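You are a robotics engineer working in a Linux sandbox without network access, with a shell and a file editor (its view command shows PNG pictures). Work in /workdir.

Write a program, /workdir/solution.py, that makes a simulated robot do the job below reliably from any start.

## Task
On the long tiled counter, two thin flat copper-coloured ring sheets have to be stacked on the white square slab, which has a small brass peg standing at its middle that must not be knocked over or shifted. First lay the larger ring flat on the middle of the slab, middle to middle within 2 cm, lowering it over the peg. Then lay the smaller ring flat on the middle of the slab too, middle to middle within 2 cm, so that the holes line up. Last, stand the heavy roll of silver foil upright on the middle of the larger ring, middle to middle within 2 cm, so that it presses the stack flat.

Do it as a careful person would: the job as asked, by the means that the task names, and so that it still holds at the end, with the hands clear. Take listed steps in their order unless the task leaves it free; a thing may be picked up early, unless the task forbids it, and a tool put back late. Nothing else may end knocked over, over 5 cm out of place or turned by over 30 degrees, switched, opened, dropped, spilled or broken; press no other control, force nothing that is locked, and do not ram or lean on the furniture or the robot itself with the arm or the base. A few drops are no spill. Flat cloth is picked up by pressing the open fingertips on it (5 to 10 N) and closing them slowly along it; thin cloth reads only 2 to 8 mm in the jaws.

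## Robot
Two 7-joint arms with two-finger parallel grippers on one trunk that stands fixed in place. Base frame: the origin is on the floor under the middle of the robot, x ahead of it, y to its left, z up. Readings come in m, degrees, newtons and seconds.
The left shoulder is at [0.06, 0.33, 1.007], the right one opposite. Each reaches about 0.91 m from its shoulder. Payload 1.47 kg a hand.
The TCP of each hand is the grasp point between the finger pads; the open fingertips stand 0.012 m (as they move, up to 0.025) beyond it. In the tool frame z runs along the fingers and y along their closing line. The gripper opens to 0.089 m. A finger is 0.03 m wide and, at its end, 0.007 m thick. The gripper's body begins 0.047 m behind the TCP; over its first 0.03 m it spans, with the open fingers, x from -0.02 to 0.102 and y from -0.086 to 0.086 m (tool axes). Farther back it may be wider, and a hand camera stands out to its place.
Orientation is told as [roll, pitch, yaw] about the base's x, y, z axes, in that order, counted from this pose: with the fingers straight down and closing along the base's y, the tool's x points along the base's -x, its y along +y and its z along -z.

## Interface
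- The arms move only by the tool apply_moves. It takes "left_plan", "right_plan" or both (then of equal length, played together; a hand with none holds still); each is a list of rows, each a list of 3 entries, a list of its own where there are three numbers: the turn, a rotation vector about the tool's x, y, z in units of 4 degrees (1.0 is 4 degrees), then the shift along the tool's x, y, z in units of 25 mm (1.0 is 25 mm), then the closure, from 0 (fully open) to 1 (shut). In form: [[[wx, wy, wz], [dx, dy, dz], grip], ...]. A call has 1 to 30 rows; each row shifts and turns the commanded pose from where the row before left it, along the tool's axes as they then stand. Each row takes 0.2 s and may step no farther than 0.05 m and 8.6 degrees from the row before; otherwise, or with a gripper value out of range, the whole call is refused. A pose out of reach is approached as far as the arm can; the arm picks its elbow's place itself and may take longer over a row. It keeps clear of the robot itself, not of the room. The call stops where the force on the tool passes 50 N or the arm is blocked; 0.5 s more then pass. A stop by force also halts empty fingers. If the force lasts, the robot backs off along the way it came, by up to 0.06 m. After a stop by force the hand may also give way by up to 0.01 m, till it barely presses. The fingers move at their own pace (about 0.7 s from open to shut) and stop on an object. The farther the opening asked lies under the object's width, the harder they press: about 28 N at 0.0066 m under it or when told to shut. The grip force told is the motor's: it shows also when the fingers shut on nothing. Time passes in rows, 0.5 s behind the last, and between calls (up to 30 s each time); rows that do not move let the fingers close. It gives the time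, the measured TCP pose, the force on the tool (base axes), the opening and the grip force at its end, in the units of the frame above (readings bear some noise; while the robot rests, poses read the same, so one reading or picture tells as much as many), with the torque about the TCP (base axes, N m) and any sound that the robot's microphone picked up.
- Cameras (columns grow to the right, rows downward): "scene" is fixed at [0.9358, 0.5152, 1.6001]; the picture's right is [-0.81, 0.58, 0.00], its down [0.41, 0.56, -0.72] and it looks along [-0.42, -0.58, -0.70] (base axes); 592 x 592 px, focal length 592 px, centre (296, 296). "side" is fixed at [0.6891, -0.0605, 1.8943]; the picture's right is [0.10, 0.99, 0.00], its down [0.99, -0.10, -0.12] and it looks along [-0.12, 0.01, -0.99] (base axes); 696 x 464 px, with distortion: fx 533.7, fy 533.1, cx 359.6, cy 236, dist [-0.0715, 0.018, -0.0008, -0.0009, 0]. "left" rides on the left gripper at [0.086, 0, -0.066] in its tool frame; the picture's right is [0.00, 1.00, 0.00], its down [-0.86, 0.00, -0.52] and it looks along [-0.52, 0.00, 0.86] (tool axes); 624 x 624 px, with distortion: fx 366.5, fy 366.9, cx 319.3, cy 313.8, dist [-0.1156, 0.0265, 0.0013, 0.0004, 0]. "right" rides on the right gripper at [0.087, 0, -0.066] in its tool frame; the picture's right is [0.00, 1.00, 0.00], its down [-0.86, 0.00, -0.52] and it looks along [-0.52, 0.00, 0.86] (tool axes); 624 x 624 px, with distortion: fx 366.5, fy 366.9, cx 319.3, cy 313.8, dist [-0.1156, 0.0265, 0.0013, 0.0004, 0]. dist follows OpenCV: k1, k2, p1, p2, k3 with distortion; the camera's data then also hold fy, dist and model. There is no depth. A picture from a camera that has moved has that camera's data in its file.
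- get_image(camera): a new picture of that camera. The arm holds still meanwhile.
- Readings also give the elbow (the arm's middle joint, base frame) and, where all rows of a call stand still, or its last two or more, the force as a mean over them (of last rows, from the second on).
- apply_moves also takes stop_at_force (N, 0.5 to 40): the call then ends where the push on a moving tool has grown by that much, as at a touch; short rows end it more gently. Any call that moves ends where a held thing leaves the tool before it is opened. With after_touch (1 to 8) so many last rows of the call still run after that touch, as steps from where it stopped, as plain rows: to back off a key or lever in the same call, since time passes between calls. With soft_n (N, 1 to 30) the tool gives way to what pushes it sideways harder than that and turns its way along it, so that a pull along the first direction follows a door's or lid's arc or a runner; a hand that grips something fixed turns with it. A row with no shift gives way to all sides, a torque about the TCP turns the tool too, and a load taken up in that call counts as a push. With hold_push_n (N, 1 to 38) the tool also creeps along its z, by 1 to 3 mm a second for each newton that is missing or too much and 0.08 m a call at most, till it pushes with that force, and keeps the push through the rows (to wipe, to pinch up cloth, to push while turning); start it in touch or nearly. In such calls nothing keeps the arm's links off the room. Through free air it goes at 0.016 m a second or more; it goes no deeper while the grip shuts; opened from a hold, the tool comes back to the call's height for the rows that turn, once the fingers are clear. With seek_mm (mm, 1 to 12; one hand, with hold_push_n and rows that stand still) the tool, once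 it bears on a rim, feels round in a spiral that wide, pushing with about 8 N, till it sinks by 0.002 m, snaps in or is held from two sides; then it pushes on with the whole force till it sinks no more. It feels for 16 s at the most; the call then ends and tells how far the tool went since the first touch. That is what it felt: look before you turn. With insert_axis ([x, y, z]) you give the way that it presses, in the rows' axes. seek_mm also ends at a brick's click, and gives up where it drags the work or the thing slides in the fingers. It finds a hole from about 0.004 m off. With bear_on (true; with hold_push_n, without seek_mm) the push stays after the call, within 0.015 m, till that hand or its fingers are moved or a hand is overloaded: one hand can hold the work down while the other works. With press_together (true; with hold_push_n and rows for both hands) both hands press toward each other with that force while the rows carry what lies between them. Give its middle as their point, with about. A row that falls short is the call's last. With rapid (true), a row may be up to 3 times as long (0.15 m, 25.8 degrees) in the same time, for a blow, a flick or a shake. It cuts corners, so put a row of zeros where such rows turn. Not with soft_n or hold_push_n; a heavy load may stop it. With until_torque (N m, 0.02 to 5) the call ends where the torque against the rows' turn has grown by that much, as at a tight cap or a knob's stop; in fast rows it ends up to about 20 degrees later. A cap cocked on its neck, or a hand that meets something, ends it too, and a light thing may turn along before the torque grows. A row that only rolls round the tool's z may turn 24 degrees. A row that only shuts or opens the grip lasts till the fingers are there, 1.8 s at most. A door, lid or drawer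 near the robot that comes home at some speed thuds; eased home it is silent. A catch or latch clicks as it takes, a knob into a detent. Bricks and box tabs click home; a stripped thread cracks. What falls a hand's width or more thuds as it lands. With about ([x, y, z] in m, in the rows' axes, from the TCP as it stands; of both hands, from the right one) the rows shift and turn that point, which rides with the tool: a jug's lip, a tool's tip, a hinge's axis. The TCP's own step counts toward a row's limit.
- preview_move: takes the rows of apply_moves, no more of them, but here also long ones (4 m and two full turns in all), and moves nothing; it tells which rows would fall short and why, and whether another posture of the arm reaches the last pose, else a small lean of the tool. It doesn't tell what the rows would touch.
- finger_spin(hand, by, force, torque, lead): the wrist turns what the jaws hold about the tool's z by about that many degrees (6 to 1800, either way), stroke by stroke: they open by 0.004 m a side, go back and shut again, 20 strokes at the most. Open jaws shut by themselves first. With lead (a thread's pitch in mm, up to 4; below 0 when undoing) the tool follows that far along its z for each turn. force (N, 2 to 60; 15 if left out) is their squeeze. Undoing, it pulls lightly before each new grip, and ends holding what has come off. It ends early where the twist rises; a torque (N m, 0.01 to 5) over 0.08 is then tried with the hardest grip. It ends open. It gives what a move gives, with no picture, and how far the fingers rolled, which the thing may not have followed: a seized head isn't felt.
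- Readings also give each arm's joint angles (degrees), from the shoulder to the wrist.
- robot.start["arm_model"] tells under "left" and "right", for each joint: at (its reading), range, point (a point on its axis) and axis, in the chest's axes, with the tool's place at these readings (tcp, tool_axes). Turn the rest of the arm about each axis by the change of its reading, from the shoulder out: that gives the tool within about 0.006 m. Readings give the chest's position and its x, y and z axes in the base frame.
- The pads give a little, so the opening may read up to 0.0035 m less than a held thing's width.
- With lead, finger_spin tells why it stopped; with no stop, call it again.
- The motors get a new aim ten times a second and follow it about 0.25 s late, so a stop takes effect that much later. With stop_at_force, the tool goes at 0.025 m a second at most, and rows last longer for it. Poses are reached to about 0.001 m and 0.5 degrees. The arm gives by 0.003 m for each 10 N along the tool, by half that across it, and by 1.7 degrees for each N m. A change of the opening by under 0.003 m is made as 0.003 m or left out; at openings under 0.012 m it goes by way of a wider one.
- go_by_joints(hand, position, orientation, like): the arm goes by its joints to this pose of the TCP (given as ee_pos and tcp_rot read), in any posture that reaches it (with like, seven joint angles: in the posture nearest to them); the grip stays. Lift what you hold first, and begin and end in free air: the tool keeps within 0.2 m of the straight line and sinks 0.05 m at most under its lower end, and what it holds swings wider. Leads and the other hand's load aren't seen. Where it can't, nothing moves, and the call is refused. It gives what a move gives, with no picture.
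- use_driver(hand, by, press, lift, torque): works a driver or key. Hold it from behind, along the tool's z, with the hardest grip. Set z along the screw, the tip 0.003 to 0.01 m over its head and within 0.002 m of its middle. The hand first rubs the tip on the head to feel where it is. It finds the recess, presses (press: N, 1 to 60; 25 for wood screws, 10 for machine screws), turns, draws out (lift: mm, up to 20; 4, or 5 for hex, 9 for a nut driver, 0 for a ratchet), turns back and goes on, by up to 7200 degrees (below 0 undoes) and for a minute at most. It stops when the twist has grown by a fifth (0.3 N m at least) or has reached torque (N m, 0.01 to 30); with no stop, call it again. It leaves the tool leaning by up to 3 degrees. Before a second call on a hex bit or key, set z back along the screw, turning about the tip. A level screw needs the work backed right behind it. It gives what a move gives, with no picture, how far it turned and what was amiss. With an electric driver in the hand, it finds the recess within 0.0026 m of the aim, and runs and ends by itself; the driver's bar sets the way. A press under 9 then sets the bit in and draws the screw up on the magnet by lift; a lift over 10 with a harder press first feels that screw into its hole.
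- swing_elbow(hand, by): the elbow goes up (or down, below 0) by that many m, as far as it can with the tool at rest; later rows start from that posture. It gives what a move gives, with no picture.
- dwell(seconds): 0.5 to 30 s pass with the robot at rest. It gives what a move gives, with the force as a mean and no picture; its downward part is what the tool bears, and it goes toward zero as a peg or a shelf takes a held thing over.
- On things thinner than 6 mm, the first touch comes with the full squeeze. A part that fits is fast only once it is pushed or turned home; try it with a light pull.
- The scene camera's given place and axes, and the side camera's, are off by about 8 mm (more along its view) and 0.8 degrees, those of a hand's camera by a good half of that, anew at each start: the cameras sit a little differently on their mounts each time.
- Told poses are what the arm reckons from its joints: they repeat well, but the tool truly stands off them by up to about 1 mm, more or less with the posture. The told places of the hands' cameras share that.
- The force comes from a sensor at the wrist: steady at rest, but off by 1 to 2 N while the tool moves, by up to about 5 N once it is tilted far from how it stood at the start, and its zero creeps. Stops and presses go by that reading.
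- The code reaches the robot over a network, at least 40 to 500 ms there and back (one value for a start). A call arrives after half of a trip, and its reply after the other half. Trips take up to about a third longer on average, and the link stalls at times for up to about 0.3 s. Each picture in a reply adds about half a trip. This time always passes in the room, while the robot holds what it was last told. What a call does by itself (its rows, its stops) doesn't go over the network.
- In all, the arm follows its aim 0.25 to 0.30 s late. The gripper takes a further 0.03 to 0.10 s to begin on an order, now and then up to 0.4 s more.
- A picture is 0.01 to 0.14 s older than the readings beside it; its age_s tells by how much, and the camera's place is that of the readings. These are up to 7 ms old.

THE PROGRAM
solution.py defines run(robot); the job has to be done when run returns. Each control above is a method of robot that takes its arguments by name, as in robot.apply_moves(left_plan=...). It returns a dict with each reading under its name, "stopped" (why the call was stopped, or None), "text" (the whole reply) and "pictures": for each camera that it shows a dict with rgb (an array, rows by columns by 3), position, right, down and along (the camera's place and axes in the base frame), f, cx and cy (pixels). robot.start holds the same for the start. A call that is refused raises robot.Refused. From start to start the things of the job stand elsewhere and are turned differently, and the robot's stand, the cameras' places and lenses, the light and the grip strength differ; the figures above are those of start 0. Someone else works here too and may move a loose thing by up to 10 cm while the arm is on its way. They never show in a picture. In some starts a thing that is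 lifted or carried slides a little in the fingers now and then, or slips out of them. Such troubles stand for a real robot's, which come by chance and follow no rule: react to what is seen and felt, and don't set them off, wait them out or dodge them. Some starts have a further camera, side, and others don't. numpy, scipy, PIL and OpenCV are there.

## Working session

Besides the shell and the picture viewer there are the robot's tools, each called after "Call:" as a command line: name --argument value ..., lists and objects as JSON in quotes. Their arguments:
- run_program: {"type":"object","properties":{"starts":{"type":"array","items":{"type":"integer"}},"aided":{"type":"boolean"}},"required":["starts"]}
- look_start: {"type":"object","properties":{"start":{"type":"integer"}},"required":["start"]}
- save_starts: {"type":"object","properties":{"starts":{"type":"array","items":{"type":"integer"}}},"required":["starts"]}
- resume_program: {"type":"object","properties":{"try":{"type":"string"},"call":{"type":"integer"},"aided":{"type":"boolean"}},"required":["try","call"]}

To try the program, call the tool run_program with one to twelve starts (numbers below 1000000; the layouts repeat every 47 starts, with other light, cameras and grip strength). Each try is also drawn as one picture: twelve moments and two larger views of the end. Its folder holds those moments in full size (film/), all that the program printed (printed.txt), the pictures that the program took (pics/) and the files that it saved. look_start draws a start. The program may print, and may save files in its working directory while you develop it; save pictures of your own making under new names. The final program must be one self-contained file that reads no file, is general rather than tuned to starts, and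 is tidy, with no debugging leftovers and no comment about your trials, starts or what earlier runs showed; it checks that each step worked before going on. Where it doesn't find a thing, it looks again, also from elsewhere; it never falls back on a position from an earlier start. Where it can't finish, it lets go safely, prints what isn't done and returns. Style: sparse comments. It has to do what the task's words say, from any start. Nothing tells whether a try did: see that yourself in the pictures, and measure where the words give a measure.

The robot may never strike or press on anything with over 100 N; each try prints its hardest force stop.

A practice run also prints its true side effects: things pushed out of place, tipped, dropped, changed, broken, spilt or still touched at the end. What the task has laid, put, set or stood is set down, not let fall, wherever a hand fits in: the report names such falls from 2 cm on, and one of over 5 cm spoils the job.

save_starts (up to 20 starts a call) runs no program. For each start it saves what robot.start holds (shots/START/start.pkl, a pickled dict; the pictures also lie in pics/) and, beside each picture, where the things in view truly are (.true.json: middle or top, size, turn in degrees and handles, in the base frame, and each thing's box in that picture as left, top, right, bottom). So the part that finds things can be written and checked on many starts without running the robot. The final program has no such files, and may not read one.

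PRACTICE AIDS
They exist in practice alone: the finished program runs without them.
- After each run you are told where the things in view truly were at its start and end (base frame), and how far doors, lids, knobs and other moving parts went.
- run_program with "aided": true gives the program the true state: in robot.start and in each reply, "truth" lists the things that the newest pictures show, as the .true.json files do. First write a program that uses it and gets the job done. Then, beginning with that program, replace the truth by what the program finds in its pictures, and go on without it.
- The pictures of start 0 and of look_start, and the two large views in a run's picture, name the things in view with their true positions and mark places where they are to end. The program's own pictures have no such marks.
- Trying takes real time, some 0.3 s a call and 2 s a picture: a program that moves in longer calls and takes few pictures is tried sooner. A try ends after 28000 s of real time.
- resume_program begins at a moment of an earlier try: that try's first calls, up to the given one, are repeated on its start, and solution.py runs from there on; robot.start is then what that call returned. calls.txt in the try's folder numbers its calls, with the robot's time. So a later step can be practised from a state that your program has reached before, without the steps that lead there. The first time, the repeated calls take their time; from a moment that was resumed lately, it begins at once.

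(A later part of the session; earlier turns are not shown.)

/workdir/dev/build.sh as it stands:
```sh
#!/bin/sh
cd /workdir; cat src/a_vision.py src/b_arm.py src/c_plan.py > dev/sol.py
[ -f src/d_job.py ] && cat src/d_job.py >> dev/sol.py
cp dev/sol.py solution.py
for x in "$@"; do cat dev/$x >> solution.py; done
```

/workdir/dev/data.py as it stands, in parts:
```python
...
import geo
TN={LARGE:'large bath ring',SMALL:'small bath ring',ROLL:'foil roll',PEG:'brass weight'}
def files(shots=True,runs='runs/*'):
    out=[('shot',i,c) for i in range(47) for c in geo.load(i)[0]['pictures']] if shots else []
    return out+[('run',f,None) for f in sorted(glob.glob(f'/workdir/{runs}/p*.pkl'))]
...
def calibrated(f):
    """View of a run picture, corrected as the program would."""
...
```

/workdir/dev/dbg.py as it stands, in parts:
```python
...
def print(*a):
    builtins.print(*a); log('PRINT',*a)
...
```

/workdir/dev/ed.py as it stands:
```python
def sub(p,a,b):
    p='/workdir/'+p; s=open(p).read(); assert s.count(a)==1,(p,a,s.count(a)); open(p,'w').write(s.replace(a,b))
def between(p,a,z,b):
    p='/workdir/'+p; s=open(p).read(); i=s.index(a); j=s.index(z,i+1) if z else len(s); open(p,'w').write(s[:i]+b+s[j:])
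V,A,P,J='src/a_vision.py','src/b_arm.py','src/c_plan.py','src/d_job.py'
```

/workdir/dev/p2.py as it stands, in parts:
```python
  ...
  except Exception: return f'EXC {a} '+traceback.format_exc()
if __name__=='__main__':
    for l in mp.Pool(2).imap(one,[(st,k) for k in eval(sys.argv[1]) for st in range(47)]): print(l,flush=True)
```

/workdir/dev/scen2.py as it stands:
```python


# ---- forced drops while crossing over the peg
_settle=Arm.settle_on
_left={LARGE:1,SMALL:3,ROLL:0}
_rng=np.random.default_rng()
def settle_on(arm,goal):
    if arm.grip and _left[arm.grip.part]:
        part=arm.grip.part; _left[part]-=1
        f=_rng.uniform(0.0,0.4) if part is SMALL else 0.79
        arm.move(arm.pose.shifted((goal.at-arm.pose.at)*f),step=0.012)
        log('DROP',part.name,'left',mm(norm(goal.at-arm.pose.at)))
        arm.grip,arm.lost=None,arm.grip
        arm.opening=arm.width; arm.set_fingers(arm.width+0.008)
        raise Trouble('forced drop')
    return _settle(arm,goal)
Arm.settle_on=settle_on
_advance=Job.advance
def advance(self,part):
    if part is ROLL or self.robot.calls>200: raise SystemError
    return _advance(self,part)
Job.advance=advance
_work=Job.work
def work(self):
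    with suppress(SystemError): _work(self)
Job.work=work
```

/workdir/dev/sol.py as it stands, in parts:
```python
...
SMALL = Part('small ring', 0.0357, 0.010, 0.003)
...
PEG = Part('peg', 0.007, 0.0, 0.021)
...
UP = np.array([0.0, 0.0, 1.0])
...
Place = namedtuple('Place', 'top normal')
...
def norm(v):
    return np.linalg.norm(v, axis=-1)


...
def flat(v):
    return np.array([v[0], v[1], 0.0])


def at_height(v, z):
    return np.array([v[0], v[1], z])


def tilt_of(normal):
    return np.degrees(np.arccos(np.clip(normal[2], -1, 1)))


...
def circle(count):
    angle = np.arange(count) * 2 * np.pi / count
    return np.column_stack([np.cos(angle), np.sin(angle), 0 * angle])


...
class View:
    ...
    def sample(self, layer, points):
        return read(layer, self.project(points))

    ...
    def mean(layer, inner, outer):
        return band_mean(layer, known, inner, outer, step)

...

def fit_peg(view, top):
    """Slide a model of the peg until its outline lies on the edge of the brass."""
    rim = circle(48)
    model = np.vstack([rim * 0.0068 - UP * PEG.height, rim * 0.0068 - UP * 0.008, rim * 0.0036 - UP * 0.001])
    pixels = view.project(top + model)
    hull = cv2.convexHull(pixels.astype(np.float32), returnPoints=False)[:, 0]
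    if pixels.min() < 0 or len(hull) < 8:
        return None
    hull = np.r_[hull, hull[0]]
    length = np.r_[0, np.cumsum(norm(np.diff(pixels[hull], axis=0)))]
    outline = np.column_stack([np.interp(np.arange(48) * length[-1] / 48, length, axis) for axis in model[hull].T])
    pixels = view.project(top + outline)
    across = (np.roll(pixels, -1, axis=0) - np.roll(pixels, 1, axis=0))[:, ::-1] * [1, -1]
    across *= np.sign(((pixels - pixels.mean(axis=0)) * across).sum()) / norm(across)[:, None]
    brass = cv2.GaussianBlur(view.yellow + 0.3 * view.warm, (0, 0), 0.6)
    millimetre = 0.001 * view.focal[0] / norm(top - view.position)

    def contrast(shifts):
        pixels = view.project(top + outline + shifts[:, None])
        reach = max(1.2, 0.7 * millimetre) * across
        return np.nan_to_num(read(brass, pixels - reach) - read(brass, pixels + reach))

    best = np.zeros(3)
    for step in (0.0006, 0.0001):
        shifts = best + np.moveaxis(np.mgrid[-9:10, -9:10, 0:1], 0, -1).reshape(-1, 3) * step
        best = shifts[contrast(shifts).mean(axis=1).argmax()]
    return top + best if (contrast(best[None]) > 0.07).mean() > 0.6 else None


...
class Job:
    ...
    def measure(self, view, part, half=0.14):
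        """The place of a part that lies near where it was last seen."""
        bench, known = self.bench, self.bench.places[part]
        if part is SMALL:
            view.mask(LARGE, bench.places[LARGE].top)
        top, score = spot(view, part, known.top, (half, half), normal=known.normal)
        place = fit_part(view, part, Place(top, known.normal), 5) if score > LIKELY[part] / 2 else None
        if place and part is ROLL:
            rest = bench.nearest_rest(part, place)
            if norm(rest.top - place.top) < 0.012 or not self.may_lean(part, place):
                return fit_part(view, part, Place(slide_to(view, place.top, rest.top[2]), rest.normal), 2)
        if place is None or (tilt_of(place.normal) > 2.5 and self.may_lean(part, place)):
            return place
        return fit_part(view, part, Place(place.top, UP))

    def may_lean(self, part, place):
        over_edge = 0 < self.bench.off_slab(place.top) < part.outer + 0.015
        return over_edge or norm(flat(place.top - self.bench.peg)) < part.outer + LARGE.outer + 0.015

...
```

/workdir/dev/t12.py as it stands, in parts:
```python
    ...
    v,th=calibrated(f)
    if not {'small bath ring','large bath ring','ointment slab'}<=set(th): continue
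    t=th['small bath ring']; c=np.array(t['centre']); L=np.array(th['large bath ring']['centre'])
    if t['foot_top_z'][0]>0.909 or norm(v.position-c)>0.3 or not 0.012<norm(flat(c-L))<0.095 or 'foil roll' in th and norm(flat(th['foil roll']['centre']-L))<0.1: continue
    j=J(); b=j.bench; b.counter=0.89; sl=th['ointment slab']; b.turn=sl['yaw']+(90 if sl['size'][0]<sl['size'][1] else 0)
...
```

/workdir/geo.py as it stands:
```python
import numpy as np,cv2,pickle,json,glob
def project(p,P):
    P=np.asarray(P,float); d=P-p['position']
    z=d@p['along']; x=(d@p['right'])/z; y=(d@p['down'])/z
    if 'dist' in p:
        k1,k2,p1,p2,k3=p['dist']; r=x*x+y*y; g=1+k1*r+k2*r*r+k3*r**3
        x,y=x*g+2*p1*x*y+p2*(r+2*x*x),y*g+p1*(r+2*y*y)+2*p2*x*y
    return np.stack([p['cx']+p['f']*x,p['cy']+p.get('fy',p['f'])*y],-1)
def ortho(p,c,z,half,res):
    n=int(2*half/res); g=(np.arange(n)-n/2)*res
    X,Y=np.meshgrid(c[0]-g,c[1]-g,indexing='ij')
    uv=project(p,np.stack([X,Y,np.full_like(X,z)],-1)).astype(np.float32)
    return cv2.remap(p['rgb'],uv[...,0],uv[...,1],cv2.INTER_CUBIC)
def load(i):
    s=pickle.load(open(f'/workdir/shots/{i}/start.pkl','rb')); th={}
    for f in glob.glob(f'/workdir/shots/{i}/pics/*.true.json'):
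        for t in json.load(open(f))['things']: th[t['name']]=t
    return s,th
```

View /tmp/m.png

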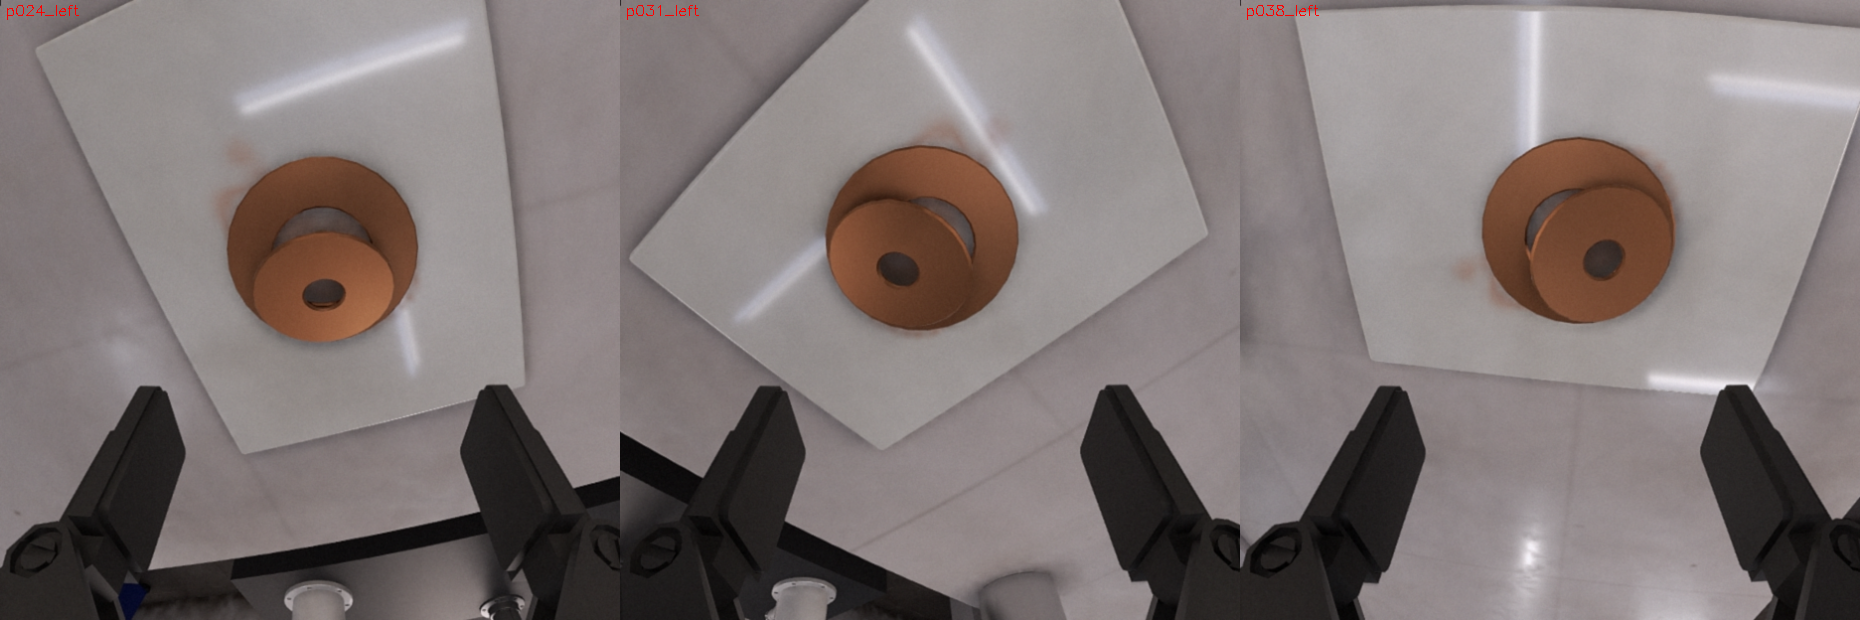

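```bash
cd /workdir/dev; cat > t13.py <<'E'
from data import *
import time
cv2.setNumThreads(1)
def fit_perched(view, part, peg):
    """A ring that lies tilted on the peg shows only faint rims against the ring below; search for those."""
    light = np.log(cv2.GaussianBlur(view.grey, (0, 0), 0.7) + 0.05)
    cos, sin = circle(48).T[:2, :, None]
    best = np.array([0, 0, 22.0])
    for counts, steps in (((20, 20, 1), (0.002, 0.002, 4)), ((5, 5, 4), (0.0006, 0.0006, 1))):
        tries = best + np.moveaxis(np.mgrid[[slice(-n, n + 1) for n in counts]], 0, -1).reshape(-1, 1, 3) * steps
        offset, tilt = tries * [1, 1, 0], np.radians(tries[..., 2:])
        away = offset / np.maximum(norm(offset), 1e-6)[..., None]
        slope, normal = away * np.cos(tilt) - UP * np.sin(tilt), UP * np.cos(tilt) + away * np.sin(tilt)
        top = peg + offset - UP * np.tan(tilt) * (norm(offset)[..., None] - 0.003) + normal * part.height
        spokes = cos * slope + sin * np.cross(UP, away)

        def edge(radius):
            step = view.sample(light, top + spokes * (radius + 0.001)) - view.sample(light, top + spokes * (radius - 0.001))
            return np.minimum(abs(np.nan_to_num(step)) / 0.12, 1).mean(axis=1)

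        copper = np.mean([view.sample(view.warm, top + spokes * r) > 0.2 for r in (part.inner + 0.003, part.outer - 0.003)], axis=(0, 2))
        score = edge(part.outer) * edge(part.inner) * copper
        pick = score.argmax()
        best = tries[pick, 0]
    return Place(top[pick, 0], normal[pick, 0]), score[pick]
if __name__=='__main__':
  for item in [i for a in sys.argv[1:] for i in files(False,a)]:
    f=item[1]
    if 'scene' in f or 'side' in f: continue
    try: v,th=calibrated(f)
    except Exception: continue
    if not {'small bath ring','large bath ring','ointment slab'}<=set(th): continue
    t=th['small bath ring']; c=np.array(t['centre']); L=np.array(th['large bath ring']['centre']); S=np.array(th['ointment slab']['centre'])
    if t['foot_top_z'][0]>0.909 or norm(v.position-S)>0.3 or norm(flat(L-S))>0.02 or L[2]>0.905 or norm(flat(c-S))>0.1: continue
    t0=time.time(); r,sc=fit_perched(v,SMALL,at_height(S,0.923)); t0=time.time()-t0
    print(f[-28:],'cam',round(v.position[2],2),'tilt',t['tilt'],'peg',round(norm(flat(c-S))*1000),'score',round(sc,2),round(float(tilt_of(r.normal)),1),np.round((r.top-r.normal*0.0015-c)*1000,1).tolist(),round(t0,2))
E
python3 t13.py 'runs/034_start99' 'runs/02[5-8]*' > /tmp/o.txt; awk '$5>10' /tmp/o.txt; awk '$5<=10' /tmp/o.txt | sort -k9 -n -r | head -20; wc -l /tmp/o.txt
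```

```text
ns/034_start99/p024_left.pkl cam 1.09 tilt 19 peg 23 score 0.89 20.0 [2.9, -3.1, 0.7] 0.13
ns/034_start99/p031_left.pkl cam 1.08 tilt 19 peg 23 score 0.78 18.0 [3.6, 2.2, 1.0] 0.13
ns/034_start99/p038_left.pkl cam 1.09 tilt 19 peg 23 score 0.93 20.0 [-1.7, -3.3, -1.0] 0.13
s/027_start19/p015_right.pkl cam 1.09 tilt 21 peg 25 score 0.88 26.0 [0.7, 3.6, -0.5] 0.11
s/027_start19/p022_right.pkl cam 1.09 tilt 21 peg 25 score 0.93 26.0 [1.3, 2.9, -0.7] 0.11
s/027_start19/p023_right.pkl cam 1.04 tilt 21 peg 25 score 0.91 20.0 [-0.1, 2.5, 1.4] 0.11
s/027_start19/p026_right.pkl cam 1.09 tilt 19 peg 32 score 0.89 20.0 [2.1, 1.3, 0.7] 0.11
s/027_start19/p027_right.pkl cam 0.98 tilt 19 peg 32 score 0.92 19.0 [1.5, -1.5, 0.3] 0.11
s/027_start19/p030_right.pkl cam 1.09 tilt 20 peg 28 score 0.89 21.0 [0.9, 2.5, 1.1] 0.11
s/027_start19/p031_right.pkl cam 0.98 tilt 20 peg 28 score 0.71 21.0 [0.5, 1.1, 0.5] 0.11
ns/027_start7/p012_right.pkl cam 1.08 tilt 19 peg 34 score 0.92 20.0 [-1.2, -2.3, -1.5] 0.11
ns/027_start7/p013_right.pkl cam 1.03 tilt 19 peg 34 score 0.88 20.0 [-1.0, -2.3, -1.4] 0.14
ns/027_start7/p016_right.pkl cam 1.08 tilt 19 peg 32 score 0.85 18.0 [-0.6, -1.0, -0.2] 0.13
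ns/027_start7/p017_right.pkl cam 0.98 tilt 19 peg 32 score 0.76 18.0 [-0.6, 0.4, 0.2] 0.11
ns/027_start7/p018_right.pkl cam 1.08 tilt 19 peg 32 score 1.0 15.0 [-2.4, -0.9, 1.3] 0.13
ns/027_start7/p025_right.pkl cam 1.08 tilt 19 peg 32 score 0.85 18.0 [-1.2, -1.0, -0.2] 0.1
ns/027_start7/p026_right.pkl cam 1.03 tilt 19 peg 32 score 0.89 20.0 [-0.6, -1.7, -1.5] 0.11
uns/028_start6/p021_left.pkl cam 1.08 tilt 0 peg 41 score 0.77 21.0 [-0.7, -1.8, 3.3] 0.11
s/026_start19/p018_right.pkl cam 1.09 tilt 0 peg 45 score 0.77 14.0 [5.0, 1.8, 8.8] 0.13
uns/027_start6/p028_left.pkl cam 1.08 tilt 4 peg 40 score 0.74 14.0 [2.7, -0.6, 9.5] 0.11
uns/027_start6/p031_left.pkl cam 1.08 tilt 4 peg 35 score 0.7 15.0 [3.0, -0.8, 9.8] 0.11
uns/027_start4/p012_left.pkl cam 1.08 tilt 0 peg 43 score 0.67 14.0 [4.4, -1.0, 9.7] 0.11
s/027_start11/p018_right.pkl cam 1.08 tilt 0 peg 34 score 0.67 14.0 [5.6, 0.6, 11.2] 0.11
s/027_start11/p017_right.pkl cam 1.08 tilt 0 peg 34 score 0.67 14.0 [5.6, 0.6, 11.2] 0.11
s/028_start11/p024_right.pkl cam 1.08 tilt 4 peg 52 score 0.66 14.0 [2.7, 4.7, 7.6] 0.11
uns/027_start4/p014_left.pkl cam 1.08 tilt 0 peg 43 score 0.65 14.0 [4.4, -1.0, 9.7] 0.11
ns/028_start7/p022_right.pkl cam 1.08 tilt 0 peg 43 score 0.65 14.0 [1.4, 0.7, 8.8] 0.11
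uns/027_start4/p013_left.pkl cam 1.08 tilt 0 peg 43 score 0.64 14.0 [3.8, -1.6, 9.5] 0.11
s/026_start19/p026_right.pkl cam 1.09 tilt 0 peg 45 score 0.64 14.0 [6.2, 4.4, 9.4] 0.11
uns/027_start6/p034_left.pkl cam 1.08 tilt 4 peg 35 score 0.63 19.0 [1.8, -0.7, 7.3] 0.11
s/028_start11/p016_right.pkl cam 1.08 tilt 4 peg 48 score 0.63 16.0 [3.2, 3.6, 6.9] 0.11
uns/028_start4/p021_left.pkl cam 1.09 tilt 0 peg 0 score 0.62 25.0 [4.6, 0.0, 17.9] 0.11
uns/028_start4/p012_left.pkl cam 1.08 tilt 0 peg 42 score 0.62 14.0 [3.8, -2.0, 9.7] 0.12
uns/027_start6/p025_left.pkl cam 1.08 tilt 4 peg 49 score 0.61 21.0 [1.4, 0.1, 1.3] 0.11
s/028_start11/p025_right.pkl cam 1.01 tilt 4 peg 52 score 0.61 17.0 [3.6, 7.0, 5.9] 0.11
uns/027_start6/p026_left.pkl cam 1.0 tilt 4 peg 49 score 0.6 25.0 [-1.3, 3.1, -1.8] 0.12
uns/027_start6/p016_left.pkl cam 1.0 tilt 4 peg 49 score 0.6 22.0 [0.3, 0.7, 0.2] 0.12
72 /tmp/o.txt
```

```bash
cd /workdir/dev; python3 - <<'E'
from ed import *
sub(V,'''def fit_peg(view, top):''','''def fit_perched(view, part, peg):
    """A ring that lies tilted on the peg shows only faint rims against the ring below; search for those."""
    light = np.log(cv2.GaussianBlur(view.grey, (0, 0), 0.7) + 0.05)
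    cos, sin = circle(48).T[:2, :, None]
    best = np.zeros(3)
    for step in (0.002, 0.0003):
        offsets = best + np.moveaxis(np.mgrid[-20:21, -20:21, 0:1], 0, -1).reshape(-1, 1, 3) * step
        distance = np.maximum(norm(offsets), 1e-6)[..., None]
        away, tilt = offsets / distance, np.arcsin((PEG.height - 0.002) / (distance + part.outer - 0.003))
        normal = UP * np.cos(tilt) + away * np.sin(tilt)
        top = peg + offsets - UP * np.tan(tilt) * (distance - 0.003) + normal * part.height
        spokes = cos * (away * np.cos(tilt) - UP * np.sin(tilt)) + sin * np.cross(UP, away)
        score = 1
        for radius, out in ((part.outer, 0.001), (part.inner, -0.001)):
            edge = view.sample(light, top + spokes * (radius + out)) - view.sample(light, top + spokes * (radius - out))
            copper = view.sample(view.warm, top + spokes * (radius - 3 * out)) > 0.2
            score = score * (np.minimum(abs(np.nan_to_num(edge)) / 0.12, 1) * copper).mean(axis=1)
        pick = score.argmax()
        best = offsets[pick, 0]
    return Place(top[pick, 0], normal[pick, 0]) if score[pick] > 0.6 else None


def fit_peg(view, top):''')
sub(J,'''        if place is None or (tilt_of(place.normal) > 2.5 and self.may_lean(part, place)):''','''        if place is None and part is SMALL:
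            return fit_perched(view, part, bench.peg)
        if place is None or (tilt_of(place.normal) > 2.5 and self.may_lean(part, place)):''')
E
sh build.sh; cd /workdir/dev; sed -i '/^def fit_perched/,/^    return Place/d; s/r,sc=fit_perched(v,SMALL,at_height(S,0.923))/r=fit_perched(v,SMALL,at_height(S,0.923)); sc=0/; s/round(float(tilt_of(r.normal)),1),np.round((r.top-r.normal\*0.0015-c)\*1000,1).tolist()/r and (round(float(tilt_of(r.normal)),1),np.round((r.top-r.normal*0.0015-c)*1000,1).tolist())/' t13.py; python3 t13.py 'runs/034_start99' 'runs/02[5-8]*' > /tmp/o.txt; awk '$5>10' /tmp/o.txt; awk '$5<=10' /tmp/o.txt | grep -v None
```

```text
ns/034_start99/p024_left.pkl cam 1.09 tilt 19 peg 23 score 0 (21.3, [2.1, -3.1, -0.1]) 0.05
ns/034_start99/p031_left.pkl cam 1.08 tilt 19 peg 23 score 0 (21.2, [2.9, 1.3, -0.2]) 0.05
ns/034_start99/p038_left.pkl cam 1.09 tilt 19 peg 23 score 0 (19.8, [-1.9, -3.7, -1.0]) 0.05
s/027_start19/p015_right.pkl cam 1.09 tilt 21 peg 25 score 0 (20.6, [1.3, 3.3, 1.5]) 0.05
s/027_start19/p022_right.pkl cam 1.09 tilt 21 peg 25 score 0 (20.5, [2.0, 3.1, 1.5]) 0.05
s/027_start19/p023_right.pkl cam 1.04 tilt 21 peg 25 score 0 (20.2, [-0.1, 2.5, 1.3]) 0.06
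s/027_start19/p026_right.pkl cam 1.09 tilt 19 peg 32 score 0 (17.9, [2.4, 1.9, 2.0]) 0.06
s/027_start19/p027_right.pkl cam 0.98 tilt 19 peg 32 score 0 (17.0, [1.5, -1.4, 1.5]) 0.05
s/027_start19/p030_right.pkl cam 1.09 tilt 20 peg 28 score 0 (19.3, [1.2, 2.5, 1.8]) 0.06
s/027_start19/p031_right.pkl cam 0.98 tilt 20 peg 28 score 0 (18.9, [1.5, 1.1, 1.6]) 0.06
ns/027_start7/p012_right.pkl cam 1.08 tilt 19 peg 34 score 0 (16.5, [-0.6, -1.0, 1.2]) 0.06
ns/027_start7/p013_right.pkl cam 1.03 tilt 19 peg 34 score 0 (16.8, [0.5, -0.1, 1.4]) 0.06
ns/027_start7/p016_right.pkl cam 1.08 tilt 19 peg 32 score 0 (17.0, [-0.4, -0.7, 0.5]) 0.06
ns/027_start7/p017_right.pkl cam 0.98 tilt 19 peg 32 score 0 (17.1, [-0.6, -0.4, 0.5]) 0.06
ns/027_start7/p018_right.pkl cam 1.08 tilt 19 peg 32 score 0 (16.8, [-2.1, -0.7, 0.4]) 0.06
ns/027_start7/p025_right.pkl cam 1.08 tilt 19 peg 32 score 0 (16.9, [-0.9, -1.0, 0.4]) 0.06
ns/027_start7/p026_right.pkl cam 1.03 tilt 19 peg 32 score 0 (17.0, [-0.9, -0.4, 0.5]) 0.06
s/026_start19/p018_right.pkl cam 1.09 tilt 0 peg 45 score 0 (14.8, [4.4, 1.8, 8.2]) 0.05
uns/027_start4/p012_left.pkl cam 1.08 tilt 0 peg 43 score 0 (15.5, [4.1, -1.9, 8.6]) 0.06
uns/027_start4/p013_left.pkl cam 1.08 tilt 0 peg 43 score 0 (15.5, [4.1, -1.6, 8.6]) 0.06
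uns/027_start6/p015_left.pkl cam 1.08 tilt 4 peg 49 score 0 (13.5, [2.7, -1.2, 7.5]) 0.06
uns/027_start6/p021_left.pkl cam 1.08 tilt 4 peg 45 score 0 (14.3, [2.2, -0.7, 7.9]) 0.06
uns/027_start6/p025_left.pkl cam 1.08 tilt 4 peg 49 score 0 (13.6, [2.7, -1.2, 7.5]) 0.06
uns/027_start6/p028_left.pkl cam 1.08 tilt 4 peg 40 score 0 (15.2, [2.3, -1.0, 8.5]) 0.07
uns/027_start6/p031_left.pkl cam 1.08 tilt 4 peg 35 score 0 (16.3, [2.7, -0.5, 9.1]) 0.06
uns/027_start6/p034_left.pkl cam 1.08 tilt 4 peg 35 score 0 (16.3, [3.6, -0.5, 9.1]) 0.06
s/028_start11/p024_right.pkl cam 1.08 tilt 4 peg 52 score 0 (13.7, [2.4, 3.8, 7.6]) 0.06
uns/028_start4/p012_left.pkl cam 1.08 tilt 0 peg 42 score 0 (15.5, [3.6, -1.4, 8.6]) 0.06
uns/028_start4/p021_left.pkl cam 1.09 tilt 0 peg 0 score 0 (31.5, [4.5, 0.4, 17.8]) 0.06
uns/028_start6/p021_left.pkl cam 1.08 tilt 0 peg 41 score 0 (14.3, [-1.5, -3.2, 8.0]) 0.06
ns/028_start7/p022_right.pkl cam 1.08 tilt 0 peg 43 score 0 (14.8, [1.4, 0.9, 8.2]) 0.06
```

```bash
cd /workdir; sed -i 's/_rng.uniform(0.0,0.4)/_rng.uniform(0.5,0.92)/; s/_left={LARGE:1,SMALL:3/_left={LARGE:0,SMALL:3/' dev/scen2.py; sh dev/build.sh dbg.py scen2.py
```

```text
(no output)
```

Call:
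run_program --starts '[4,5,6,7,11,19]' --aided true

```text
start 4: the program ran to its end; ended at 178 s after 105 calls; force stops 0; side effects: none; picture: runs/036_start4/film.png
truly, at the start (base frame, m): large bath ring middle [0.584, 0.33, 0.891], turned 57.0 degrees; ointment slab middle [0.73, 0.126, 0.896], turned -90.0 degrees; small bath ring middle [0.542, -0.101, 0.891], turned 77.0 degrees; foil roll middle [0.597, -0.238, 0.922], turned 155.0 degrees; brass weight middle [0.73, 0.126, 0.912], turned 180.0 degrees
truly, at the end (base frame, m): large bath ring middle [0.726, 0.131, 0.903], turned 54.0 degrees; ointment slab middle [0.73, 0.126, 0.896], turned -90.0 degrees; small bath ring middle [0.73, 0.125, 0.906], turned 81.0 degrees; foil roll middle [0.597, -0.238, 0.922], turned 155.0 degrees; brass weight middle [0.73, 0.126, 0.912], turned 180.0 degrees
small ring: forced drop
small ring: forced drop
small ring: forced drop
Not stacked: foil roll

start 5: the program ran to its end; ended at 208 s after 98 calls; force stops 0; side effects: none; picture: runs/036_start5/film.png
truly, at the start (base frame, m): large bath ring middle [0.563, 0.321, 0.891], turned -5.0 degrees; ointment slab middle [0.73, 0.119, 0.896], turned -90.0 degrees; small bath ring middle [0.724, -0.148, 0.891], turned 119.0 degrees; foil roll middle [0.527, -0.308, 0.922], turned -132.0 degrees; brass weight middle [0.73, 0.119, 0.912], turned 180.0 degrees
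truly, at the end (base frame, m): large bath ring middle [0.723, 0.119, 0.903], turned -6.0 degrees; ointment slab middle [0.73, 0.119, 0.896], turned -90.0 degrees; small bath ring middle [0.728, 0.119, 0.906], turned 146.0 degrees; foil roll middle [0.527, -0.308, 0.922], turned -132.0 degrees; brass weight middle [0.73, 0.119, 0.912], turned 180.0 degrees
small ring: it slipped out of the fingers
small ring: forced drop
small ring: forced drop
Not stacked: foil roll

start 6: the program ran to its end; ended at 233 s after 133 calls; force stops 0; side effects: none; picture: runs/036_start6/film.png
truly, at the start (base frame, m): large bath ring middle [0.647, 0.398, 0.891], turned -33.0 degrees; ointment slab middle [0.68, 0.172, 0.896], turned -90.0 degrees; small bath ring middle [0.739, -0.002, 0.891], turned -4.0 degrees; foil roll middle [0.526, -0.143, 0.922], turned 115.0 degrees; brass weight middle [0.68, 0.172, 0.912], turned 180.0 degrees
truly, at the end (base frame, m): large bath ring middle [0.679, 0.172, 0.903], turned -37.0 degrees; ointment slab middle [0.68, 0.172, 0.896], turned -90.0 degrees; small bath ring middle [0.68, 0.172, 0.906], turned -51.0 degrees; foil roll middle [0.526, -0.143, 0.922], turned 115.0 degrees; brass weight middle [0.68, 0.172, 0.912], turned -180.0 degrees
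small ring: forced drop
small ring: forced drop
small ring: it has been moved
small ring: forced drop
small ring: it has been moved
Not stacked: foil roll

start 7: the program ran to its end; ended at 155 s after 90 calls; force stops 0; side effects: none; picture: runs/036_start7/film.png
truly, at the start (base frame, m): large bath ring middle [0.483, 0.113, 0.891], turned 103.0 degrees; ointment slab middle [0.68, -0.074, 0.896], turned -90.0 degrees; small bath ring middle [0.637, -0.328, 0.891], turned -46.0 degrees; foil roll middle [0.623, -0.45, 0.922], turned -8.0 degrees; brass weight middle [0.68, -0.074, 0.912], turned 180.0 degrees
truly, at the end (base frame, m): large bath ring middle [0.674, -0.078, 0.903], turned 93.0 degrees; ointment slab middle [0.68, -0.074, 0.896], turned -90.0 degrees; small bath ring middle [0.683, -0.073, 0.906], turned 110.0 degrees; foil roll middle [0.623, -0.45, 0.922], turned -8.0 degrees; brass weight middle [0.684, -0.072, 0.912], turned -170.0 degrees
small ring: forced drop
small ring: forced drop
small ring: forced drop
Not stacked: foil roll

start 11: the program ran to its end; ended at 206 s after 121 calls; force stops 0; side effects: none; picture: runs/036_start11/film.png
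truly, at the start (base frame, m): large bath ring middle [0.704, 0.194, 0.891], turned -86.0 degrees; ointment slab middle [0.68, -0.081, 0.896], turned -90.0 degrees; small bath ring middle [0.766, -0.249, 0.891], turned -45.0 degrees; foil roll middle [0.694, -0.394, 0.922], turned -158.0 degrees; brass weight middle [0.68, -0.081, 0.912], turned 180.0 degrees
truly, at the end (base frame, m): large bath ring middle [0.672, -0.078, 0.903], turned -99.0 degrees; ointment slab middle [0.68, -0.081, 0.896], turned -90.0 degrees; small bath ring middle [0.68, -0.081, 0.906], turned 140.0 degrees; foil roll middle [0.694, -0.394, 0.922], turned -158.0 degrees; brass weight middle [0.68, -0.081, 0.912], turned 180.0 degrees
small ring: forced drop
small ring: forced drop
small ring: forced drop
Not stacked: foil roll

start 19: the program ran to its end; ended at 121 s after 62 calls; force stops 0; side effects: none; picture: runs/036_start19/film.png
truly, at the start (base frame, m): large bath ring middle [0.637, 0.109, 0.891], turned 131.0 degrees; ointment slab middle [0.68, -0.094, 0.896], turned -90.0 degrees; small bath ring middle [0.876, -0.302, 0.891], turned -123.0 degrees; foil roll middle [0.597, -0.422, 0.922], turned -99.0 degrees; brass weight middle [0.68, -0.094, 0.912], turned 180.0 degrees
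truly, at the end (base frame, m): large bath ring middle [0.673, -0.097, 0.903], turned 98.0 degrees; ointment slab middle [0.68, -0.094, 0.896], turned -90.0 degrees; small bath ring middle [0.679, -0.094, 0.906], turned -24.0 degrees; foil roll middle [0.597, -0.422, 0.922], turned -99.0 degrees; brass weight middle [0.678, -0.094, 0.912], turned -179.0 degrees
small ring: forced drop
Not stacked: foil roll
```

```bash
cd /workdir; for s in 4 5 6 7 11 19; do echo == $s; awk '/DROP small/{f=1} f' runs/036_start$s/log.txt | grep -E "DROP|pic .*(small|brass)|measure small|PRINT|STACKED" | cut -c1-220; done
```

```text
== 4
DROP small ring left 22.8
PRINT small ring: forced drop
   #48 pic 9 left {'small': ([0.699, 0.13, 0.915], 19)}
measure small ring ([699.7, 130.6, 915.3], np.float64(19.0), 'err [0.7, 0.6, -1.2]')
measure small ring ([699.5, 130.4, 915.7], np.float64(18.4), 'err [0.5, 0.4, -0.8]')
   #58 pic 11 left {'small': ([0.674, 0.142, 0.937], 3)}
DROP small ring left 26.2
PRINT small ring: forced drop
   #65 pic 12 left {'small': ([0.701, 0.135, 0.915], 19)}
measure small ring ([701.0, 134.7, 915.1], np.float64(19.3), 'err [0.0, -0.3, -1.4]')
measure small ring ([700.7, 134.6, 915.3], np.float64(18.4), 'err [-0.3, -0.4, -1.2]')
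   #76 pic 14 left {'small': ([0.673, 0.142, 0.937], 3)}
DROP small ring left 13.9
PRINT small ring: forced drop
   #83 pic 15 left {'small': ([0.71, 0.136, 0.918], 20)}
measure small ring ([711.3, 136.3, 919.3], np.float64(20.7), 'err [1.3, 0.3, -0.2]')
measure small ring ([710.0, 137.3, 913.6], np.float64(17.5), 'err [-0.0, 1.3, -5.9]')
   #94 pic 17 left {'large': ([0.726, 0.131, 0.903], 0), 'small': ([0.674, 0.153, 0.937], 4)}
   #103 pic 18 left {'small': ([0.73, 0.125, 0.906], 0)}
STACKED small ring [-0.5, 1.2, -15.0]
PRINT Not stacked: foil roll
== 5
DROP small ring left 24.1
PRINT small ring: forced drop
   #80 pic 14 left {'small': ([0.698, 0.126, 0.914], 18)}
measure small ring ([697.8, 126.3, 914.9], np.float64(18.5), 'err [-0.2, 0.3, -0.6]')
measure small ring ([697.8, 126.3, 915.4], np.float64(18.1), 'err [-0.2, 0.3, -0.1]')
   #90 pic 16 left {'large': ([0.723, 0.119, 0.903], 0), 'small': ([0.674, 0.137, 0.937], 3)}
DROP small ring left 7.3
PRINT small ring: forced drop
   #97 pic 17 left {'small': ([0.728, 0.119, 0.906], 0)}
STACKED small ring [-0.2, -0.2, -15.0]
PRINT Not stacked: foil roll
== 6
DROP small ring left 21.9
PRINT small ring: forced drop
   #62 pic 12 left {'small': ([0.668, 0.144, 0.915], 19)}
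measure small ring ([667.7, 143.9, 915.7], np.float64(17.7), 'err [-0.3, -0.1, -0.8]')
measure small ring ([667.0, 141.9, 914.1], np.float64(19.3), 'err [-1.0, -2.1, -2.4]')
   #73 pic 15 left {'large': ([0.675, 0.171, 0.903], 0), 'small': ([0.652, 0.123, 0.936], 2)}
DROP small ring left 16.1
PRINT small ring: forced drop
   #80 pic 16 left {'small': ([0.663, 0.146, 0.914], 19)}
measure small ring ([666.3, 154.2, 926.6], np.float64(14.5), 'err [3.3, 8.2, 11.1]')
measure small ring ([662.1, 145.0, 916.9], np.float64(19.5), 'err [-0.9, -1.0, 1.4]')
PRINT small ring: it has been moved
measure small ring ([660.9, 143.9, 917.2], np.float64(29.2), 'err [-2.1, -2.1, 1.7]')
measure small ring ([662.5, 146.1, 916.5], np.float64(18.7), 'err [-0.5, 0.1, 1.0]')
   #99 pic 21 left {'large': ([0.679, 0.172, 0.903], 0), 'small': ([0.642, 0.133, 0.936], 11)}
DROP small ring left 26.0
PRINT small ring: forced drop
   #106 pic 22 left {'small': ([0.66, 0.144, 0.914], 18)}
measure small ring ([664.3, 150.8, 925.6], np.float64(14.3), 'err [4.3, 6.8, 10.1]')
measure small ring ([658.7, 143.3, 917.0], np.float64(21.4), 'err [-1.3, -0.7, 1.5]')
PRINT small ring: it has been moved
measure small ring ([659.7, 143.2, 914.5], np.float64(18.1), 'err [-0.3, -0.8, -1.0]')
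measure small ring ([660.7, 147.8, 918.7], np.float64(15.3), 'err [0.7, 3.8, 3.2]')
   #124 pic 27 left {'small': ([0.648, 0.114, 0.934], 1)}
   #132 pic 28 left {'small': ([0.68, 0.172, 0.906], 0)}
STACKED small ring [-0.4, -0.5, -15.0]
PRINT Not stacked: foil roll
== 7
DROP small ring left 25.5
PRINT small ring: forced drop
   #48 pic 9 right {'small': ([0.668, -0.104, 0.914], 19)}
measure small ring ([667.3, -105.4, 915.0], np.float64(19.0), 'err [-0.7, -1.4, -0.5]')
measure small ring ([667.3, -106.2, 914.2], np.float64(18.4), 'err [-0.7, -2.2, -1.3]')
   #60 pic 12 right {'large': ([0.675, -0.079, 0.903], 0), 'small': ([0.657, -0.127, 0.936], 0)}
DROP small ring left 26.9
PRINT small ring: forced drop
   #67 pic 13 right {'small': ([0.673, -0.112, 0.906], 0), 'brass': ([0.682, -0.073, 0.912], 0)}
measure small ring ([671.9, -113.4, 907.6], np.float64(0.0), 'err [-1.1, -1.4, 0.1]')
measure small ring ([671.5, -112.4, 907.6], np.float64(0.0), 'err [-1.5, -0.4, 0.1]')
   #81 pic 16 right {'large': ([0.674, -0.078, 0.903], 0), 'small': ([0.657, -0.128, 0.932], 0)}
DROP small ring left 10.8
PRINT small ring: forced drop
   #88 pic 17 right {'small': ([0.683, -0.073, 0.906], 0), 'brass': ([0.684, -0.072, 0.912], 0)}
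STACKED small ring [2.0, 1.8, -15.0]
PRINT Not stacked: foil roll
== 11
DROP small ring left 21.5
PRINT small ring: forced drop
   #63 pic 12 right {'small': ([0.677, -0.108, 0.915], 21)}
measure small ring ([677.2, -103.9, 919.9], np.float64(18.1), 'err [0.2, 4.1, 3.4]')
measure small ring ([677.0, -103.8, 920.2], np.float64(18.1), 'err [-0.0, 4.2, 3.7]')
   #74 pic 15 right {'small': ([0.671, -0.142, 0.935], 3)}
DROP small ring left 16.2
PRINT small ring: forced drop
   #81 pic 16 right {'small': ([0.679, -0.106, 0.916], 22)}
measure small ring ([680.5, -105.8, 915.9], np.float64(21.6), 'err [1.5, 0.2, -1.6]')
measure small ring ([680.1, -106.9, 916.9], np.float64(21.6), 'err [1.1, -0.9, -0.6]')
   #93 pic 19 right {'small': ([0.673, -0.135, 0.937], 1)}
DROP small ring left 20.8
PRINT small ring: forced drop
   #100 pic 20 right {'small': ([0.676, -0.107, 0.915], 21)}
measure small ring ([677.3, -107.6, 913.7], np.float64(18.4), 'err [1.3, -0.6, -2.8]')
measure small ring ([676.7, -107.9, 916.5], np.float64(20.4), 'err [0.7, -0.9, -0.0]')
   #111 pic 23 right {'small': ([0.672, -0.137, 0.937], 4)}
   #120 pic 24 right {'small': ([0.68, -0.081, 0.906], 0)}
STACKED small ring [-0.3, -1.1, -15.0]
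PRINT Not stacked: foil roll
== 19
DROP small ring left 10.6
PRINT small ring: forced drop
   #60 pic 12 right {'small': ([0.679, -0.094, 0.906], 0), 'brass': ([0.678, -0.094, 0.912], 0)}
STACKED small ring [-1.7, 0.8, -15.0]
PRINT Not stacked: foil roll
```

```bash
cd /workdir/dev; python3 - <<'E'
from ed import *
sub(J,'''        if place is None and part is SMALL:
            return fit_perched(view, part, bench.peg)
''','''        on_peg = place and tilt_of(place.normal) > 9 and norm(flat(place.top - bench.peg)) < 0.045
        if part is SMALL and (place is None or on_peg):
            return fit_perched(view, part, bench.peg) or place
''')
E
sh build.sh dbg.py scen2.py; sed -i 's/_rng.uniform(0.5,0.92)/_rng.uniform(0.3,0.92)/' scen2.py; sh build.sh dbg.py scen2.py; pgrep -af p2.py; grep -c . /tmp/p2b.txt
```

```text
2256
```

Call:
run_program --starts '[6,11,12,23]' --aided true

```text
start 6: the program ran to its end; ended at 210 s after 118 calls; force stops 0; side effects: none; picture: runs/037_start6/film.png
truly, at the start (base frame, m): large bath ring middle [0.647, 0.398, 0.891], turned -33.0 degrees; ointment slab middle [0.68, 0.172, 0.896], turned -90.0 degrees; small bath ring middle [0.739, -0.002, 0.891], turned -4.0 degrees; foil roll middle [0.526, -0.143, 0.922], turned 115.0 degrees; brass weight middle [0.68, 0.172, 0.912], turned 180.0 degrees
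truly, at the end (base frame, m): large bath ring middle [0.673, 0.172, 0.903], turned -40.0 degrees; ointment slab middle [0.68, 0.172, 0.896], turned -90.0 degrees; small bath ring middle [0.68, 0.173, 0.906], turned -52.0 degrees; foil roll middle [0.526, -0.143, 0.922], turned 115.0 degrees; brass weight middle [0.68, 0.172, 0.912], turned -180.0 degrees
small ring: it has been moved
small ring: forced drop
small ring: forced drop
small ring: forced drop
Not stacked: foil roll

start 11: the program ran to its end; ended at 118 s after 62 calls; force stops 0; side effects: small bath ring was let fall 2 cm into its place; picture: runs/037_start11/film.png
truly, at the start (base frame, m): large bath ring middle [0.704, 0.194, 0.891], turned -86.0 degrees; ointment slab middle [0.68, -0.081, 0.896], turned -90.0 degrees; small bath ring middle [0.766, -0.249, 0.891], turned -45.0 degrees; foil roll middle [0.694, -0.394, 0.922], turned -158.0 degrees; brass weight middle [0.68, -0.081, 0.912], turned 180.0 degrees
truly, at the end (base frame, m): large bath ring middle [0.672, -0.078, 0.903], turned -100.0 degrees; ointment slab middle [0.68, -0.081, 0.896], turned -90.0 degrees; small bath ring middle [0.679, -0.083, 0.906], turned -20.0 degrees; foil roll middle [0.694, -0.394, 0.922], turned -158.0 degrees; brass weight middle [0.68, -0.081, 0.912], turned 180.0 degrees
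small ring: forced drop
Not stacked: foil roll

start 12: the program ran to its end; ended at 224 s after 118 calls; force stops 0; side effects: none; picture: runs/037_start12/film.png
truly, at the start (base frame, m): large bath ring middle [0.82, 0.182, 0.891], turned -117.0 degrees; ointment slab middle [0.68, -0.06, 0.896], turned -90.0 degrees; small bath ring middle [0.728, -0.305, 0.891], turned 162.0 degrees; foil roll middle [0.524, -0.297, 0.922], turned 98.0 degrees; brass weight middle [0.68, -0.06, 0.912], turned 180.0 degrees
truly, at the end (base frame, m): large bath ring middle [0.678, -0.059, 0.903], turned -134.0 degrees; ointment slab middle [0.68, -0.06, 0.896], turned -90.0 degrees; small bath ring middle [0.683, -0.051, 0.906], turned 46.0 degrees; foil roll middle [0.524, -0.297, 0.922], turned 98.0 degrees; brass weight middle [0.683, -0.051, 0.912], turned -179.0 degrees
large ring: it has been moved
small ring: forced drop
small ring: forced drop
small ring: forced drop
Not stacked: foil roll

start 23: the program ran to its end; ended at 97 s after 53 calls; force stops 0; side effects: none; picture: runs/037_start23/film.png
truly, at the start (base frame, m): large bath ring middle [0.6, 0.182, 0.891], turned 165.0 degrees; ointment slab middle [0.68, -0.084, 0.896], turned -90.0 degrees; small bath ring middle [0.668, -0.299, 0.891], turned 71.0 degrees; foil roll middle [0.515, -0.346, 0.922], turned 136.0 degrees; brass weight middle [0.68, -0.084, 0.912], turned 180.0 degrees
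truly, at the end (base frame, m): large bath ring middle [0.672, -0.081, 0.903], turned 157.0 degrees; ointment slab middle [0.68, -0.084, 0.896], turned -90.0 degrees; small bath ring middle [0.68, -0.084, 0.906], turned 133.0 degrees; foil roll middle [0.515, -0.346, 0.922], turned 136.0 degrees; brass weight middle [0.68, -0.084, 0.912], turned 180.0 degrees
small ring: forced drop
Not stacked: foil roll
```

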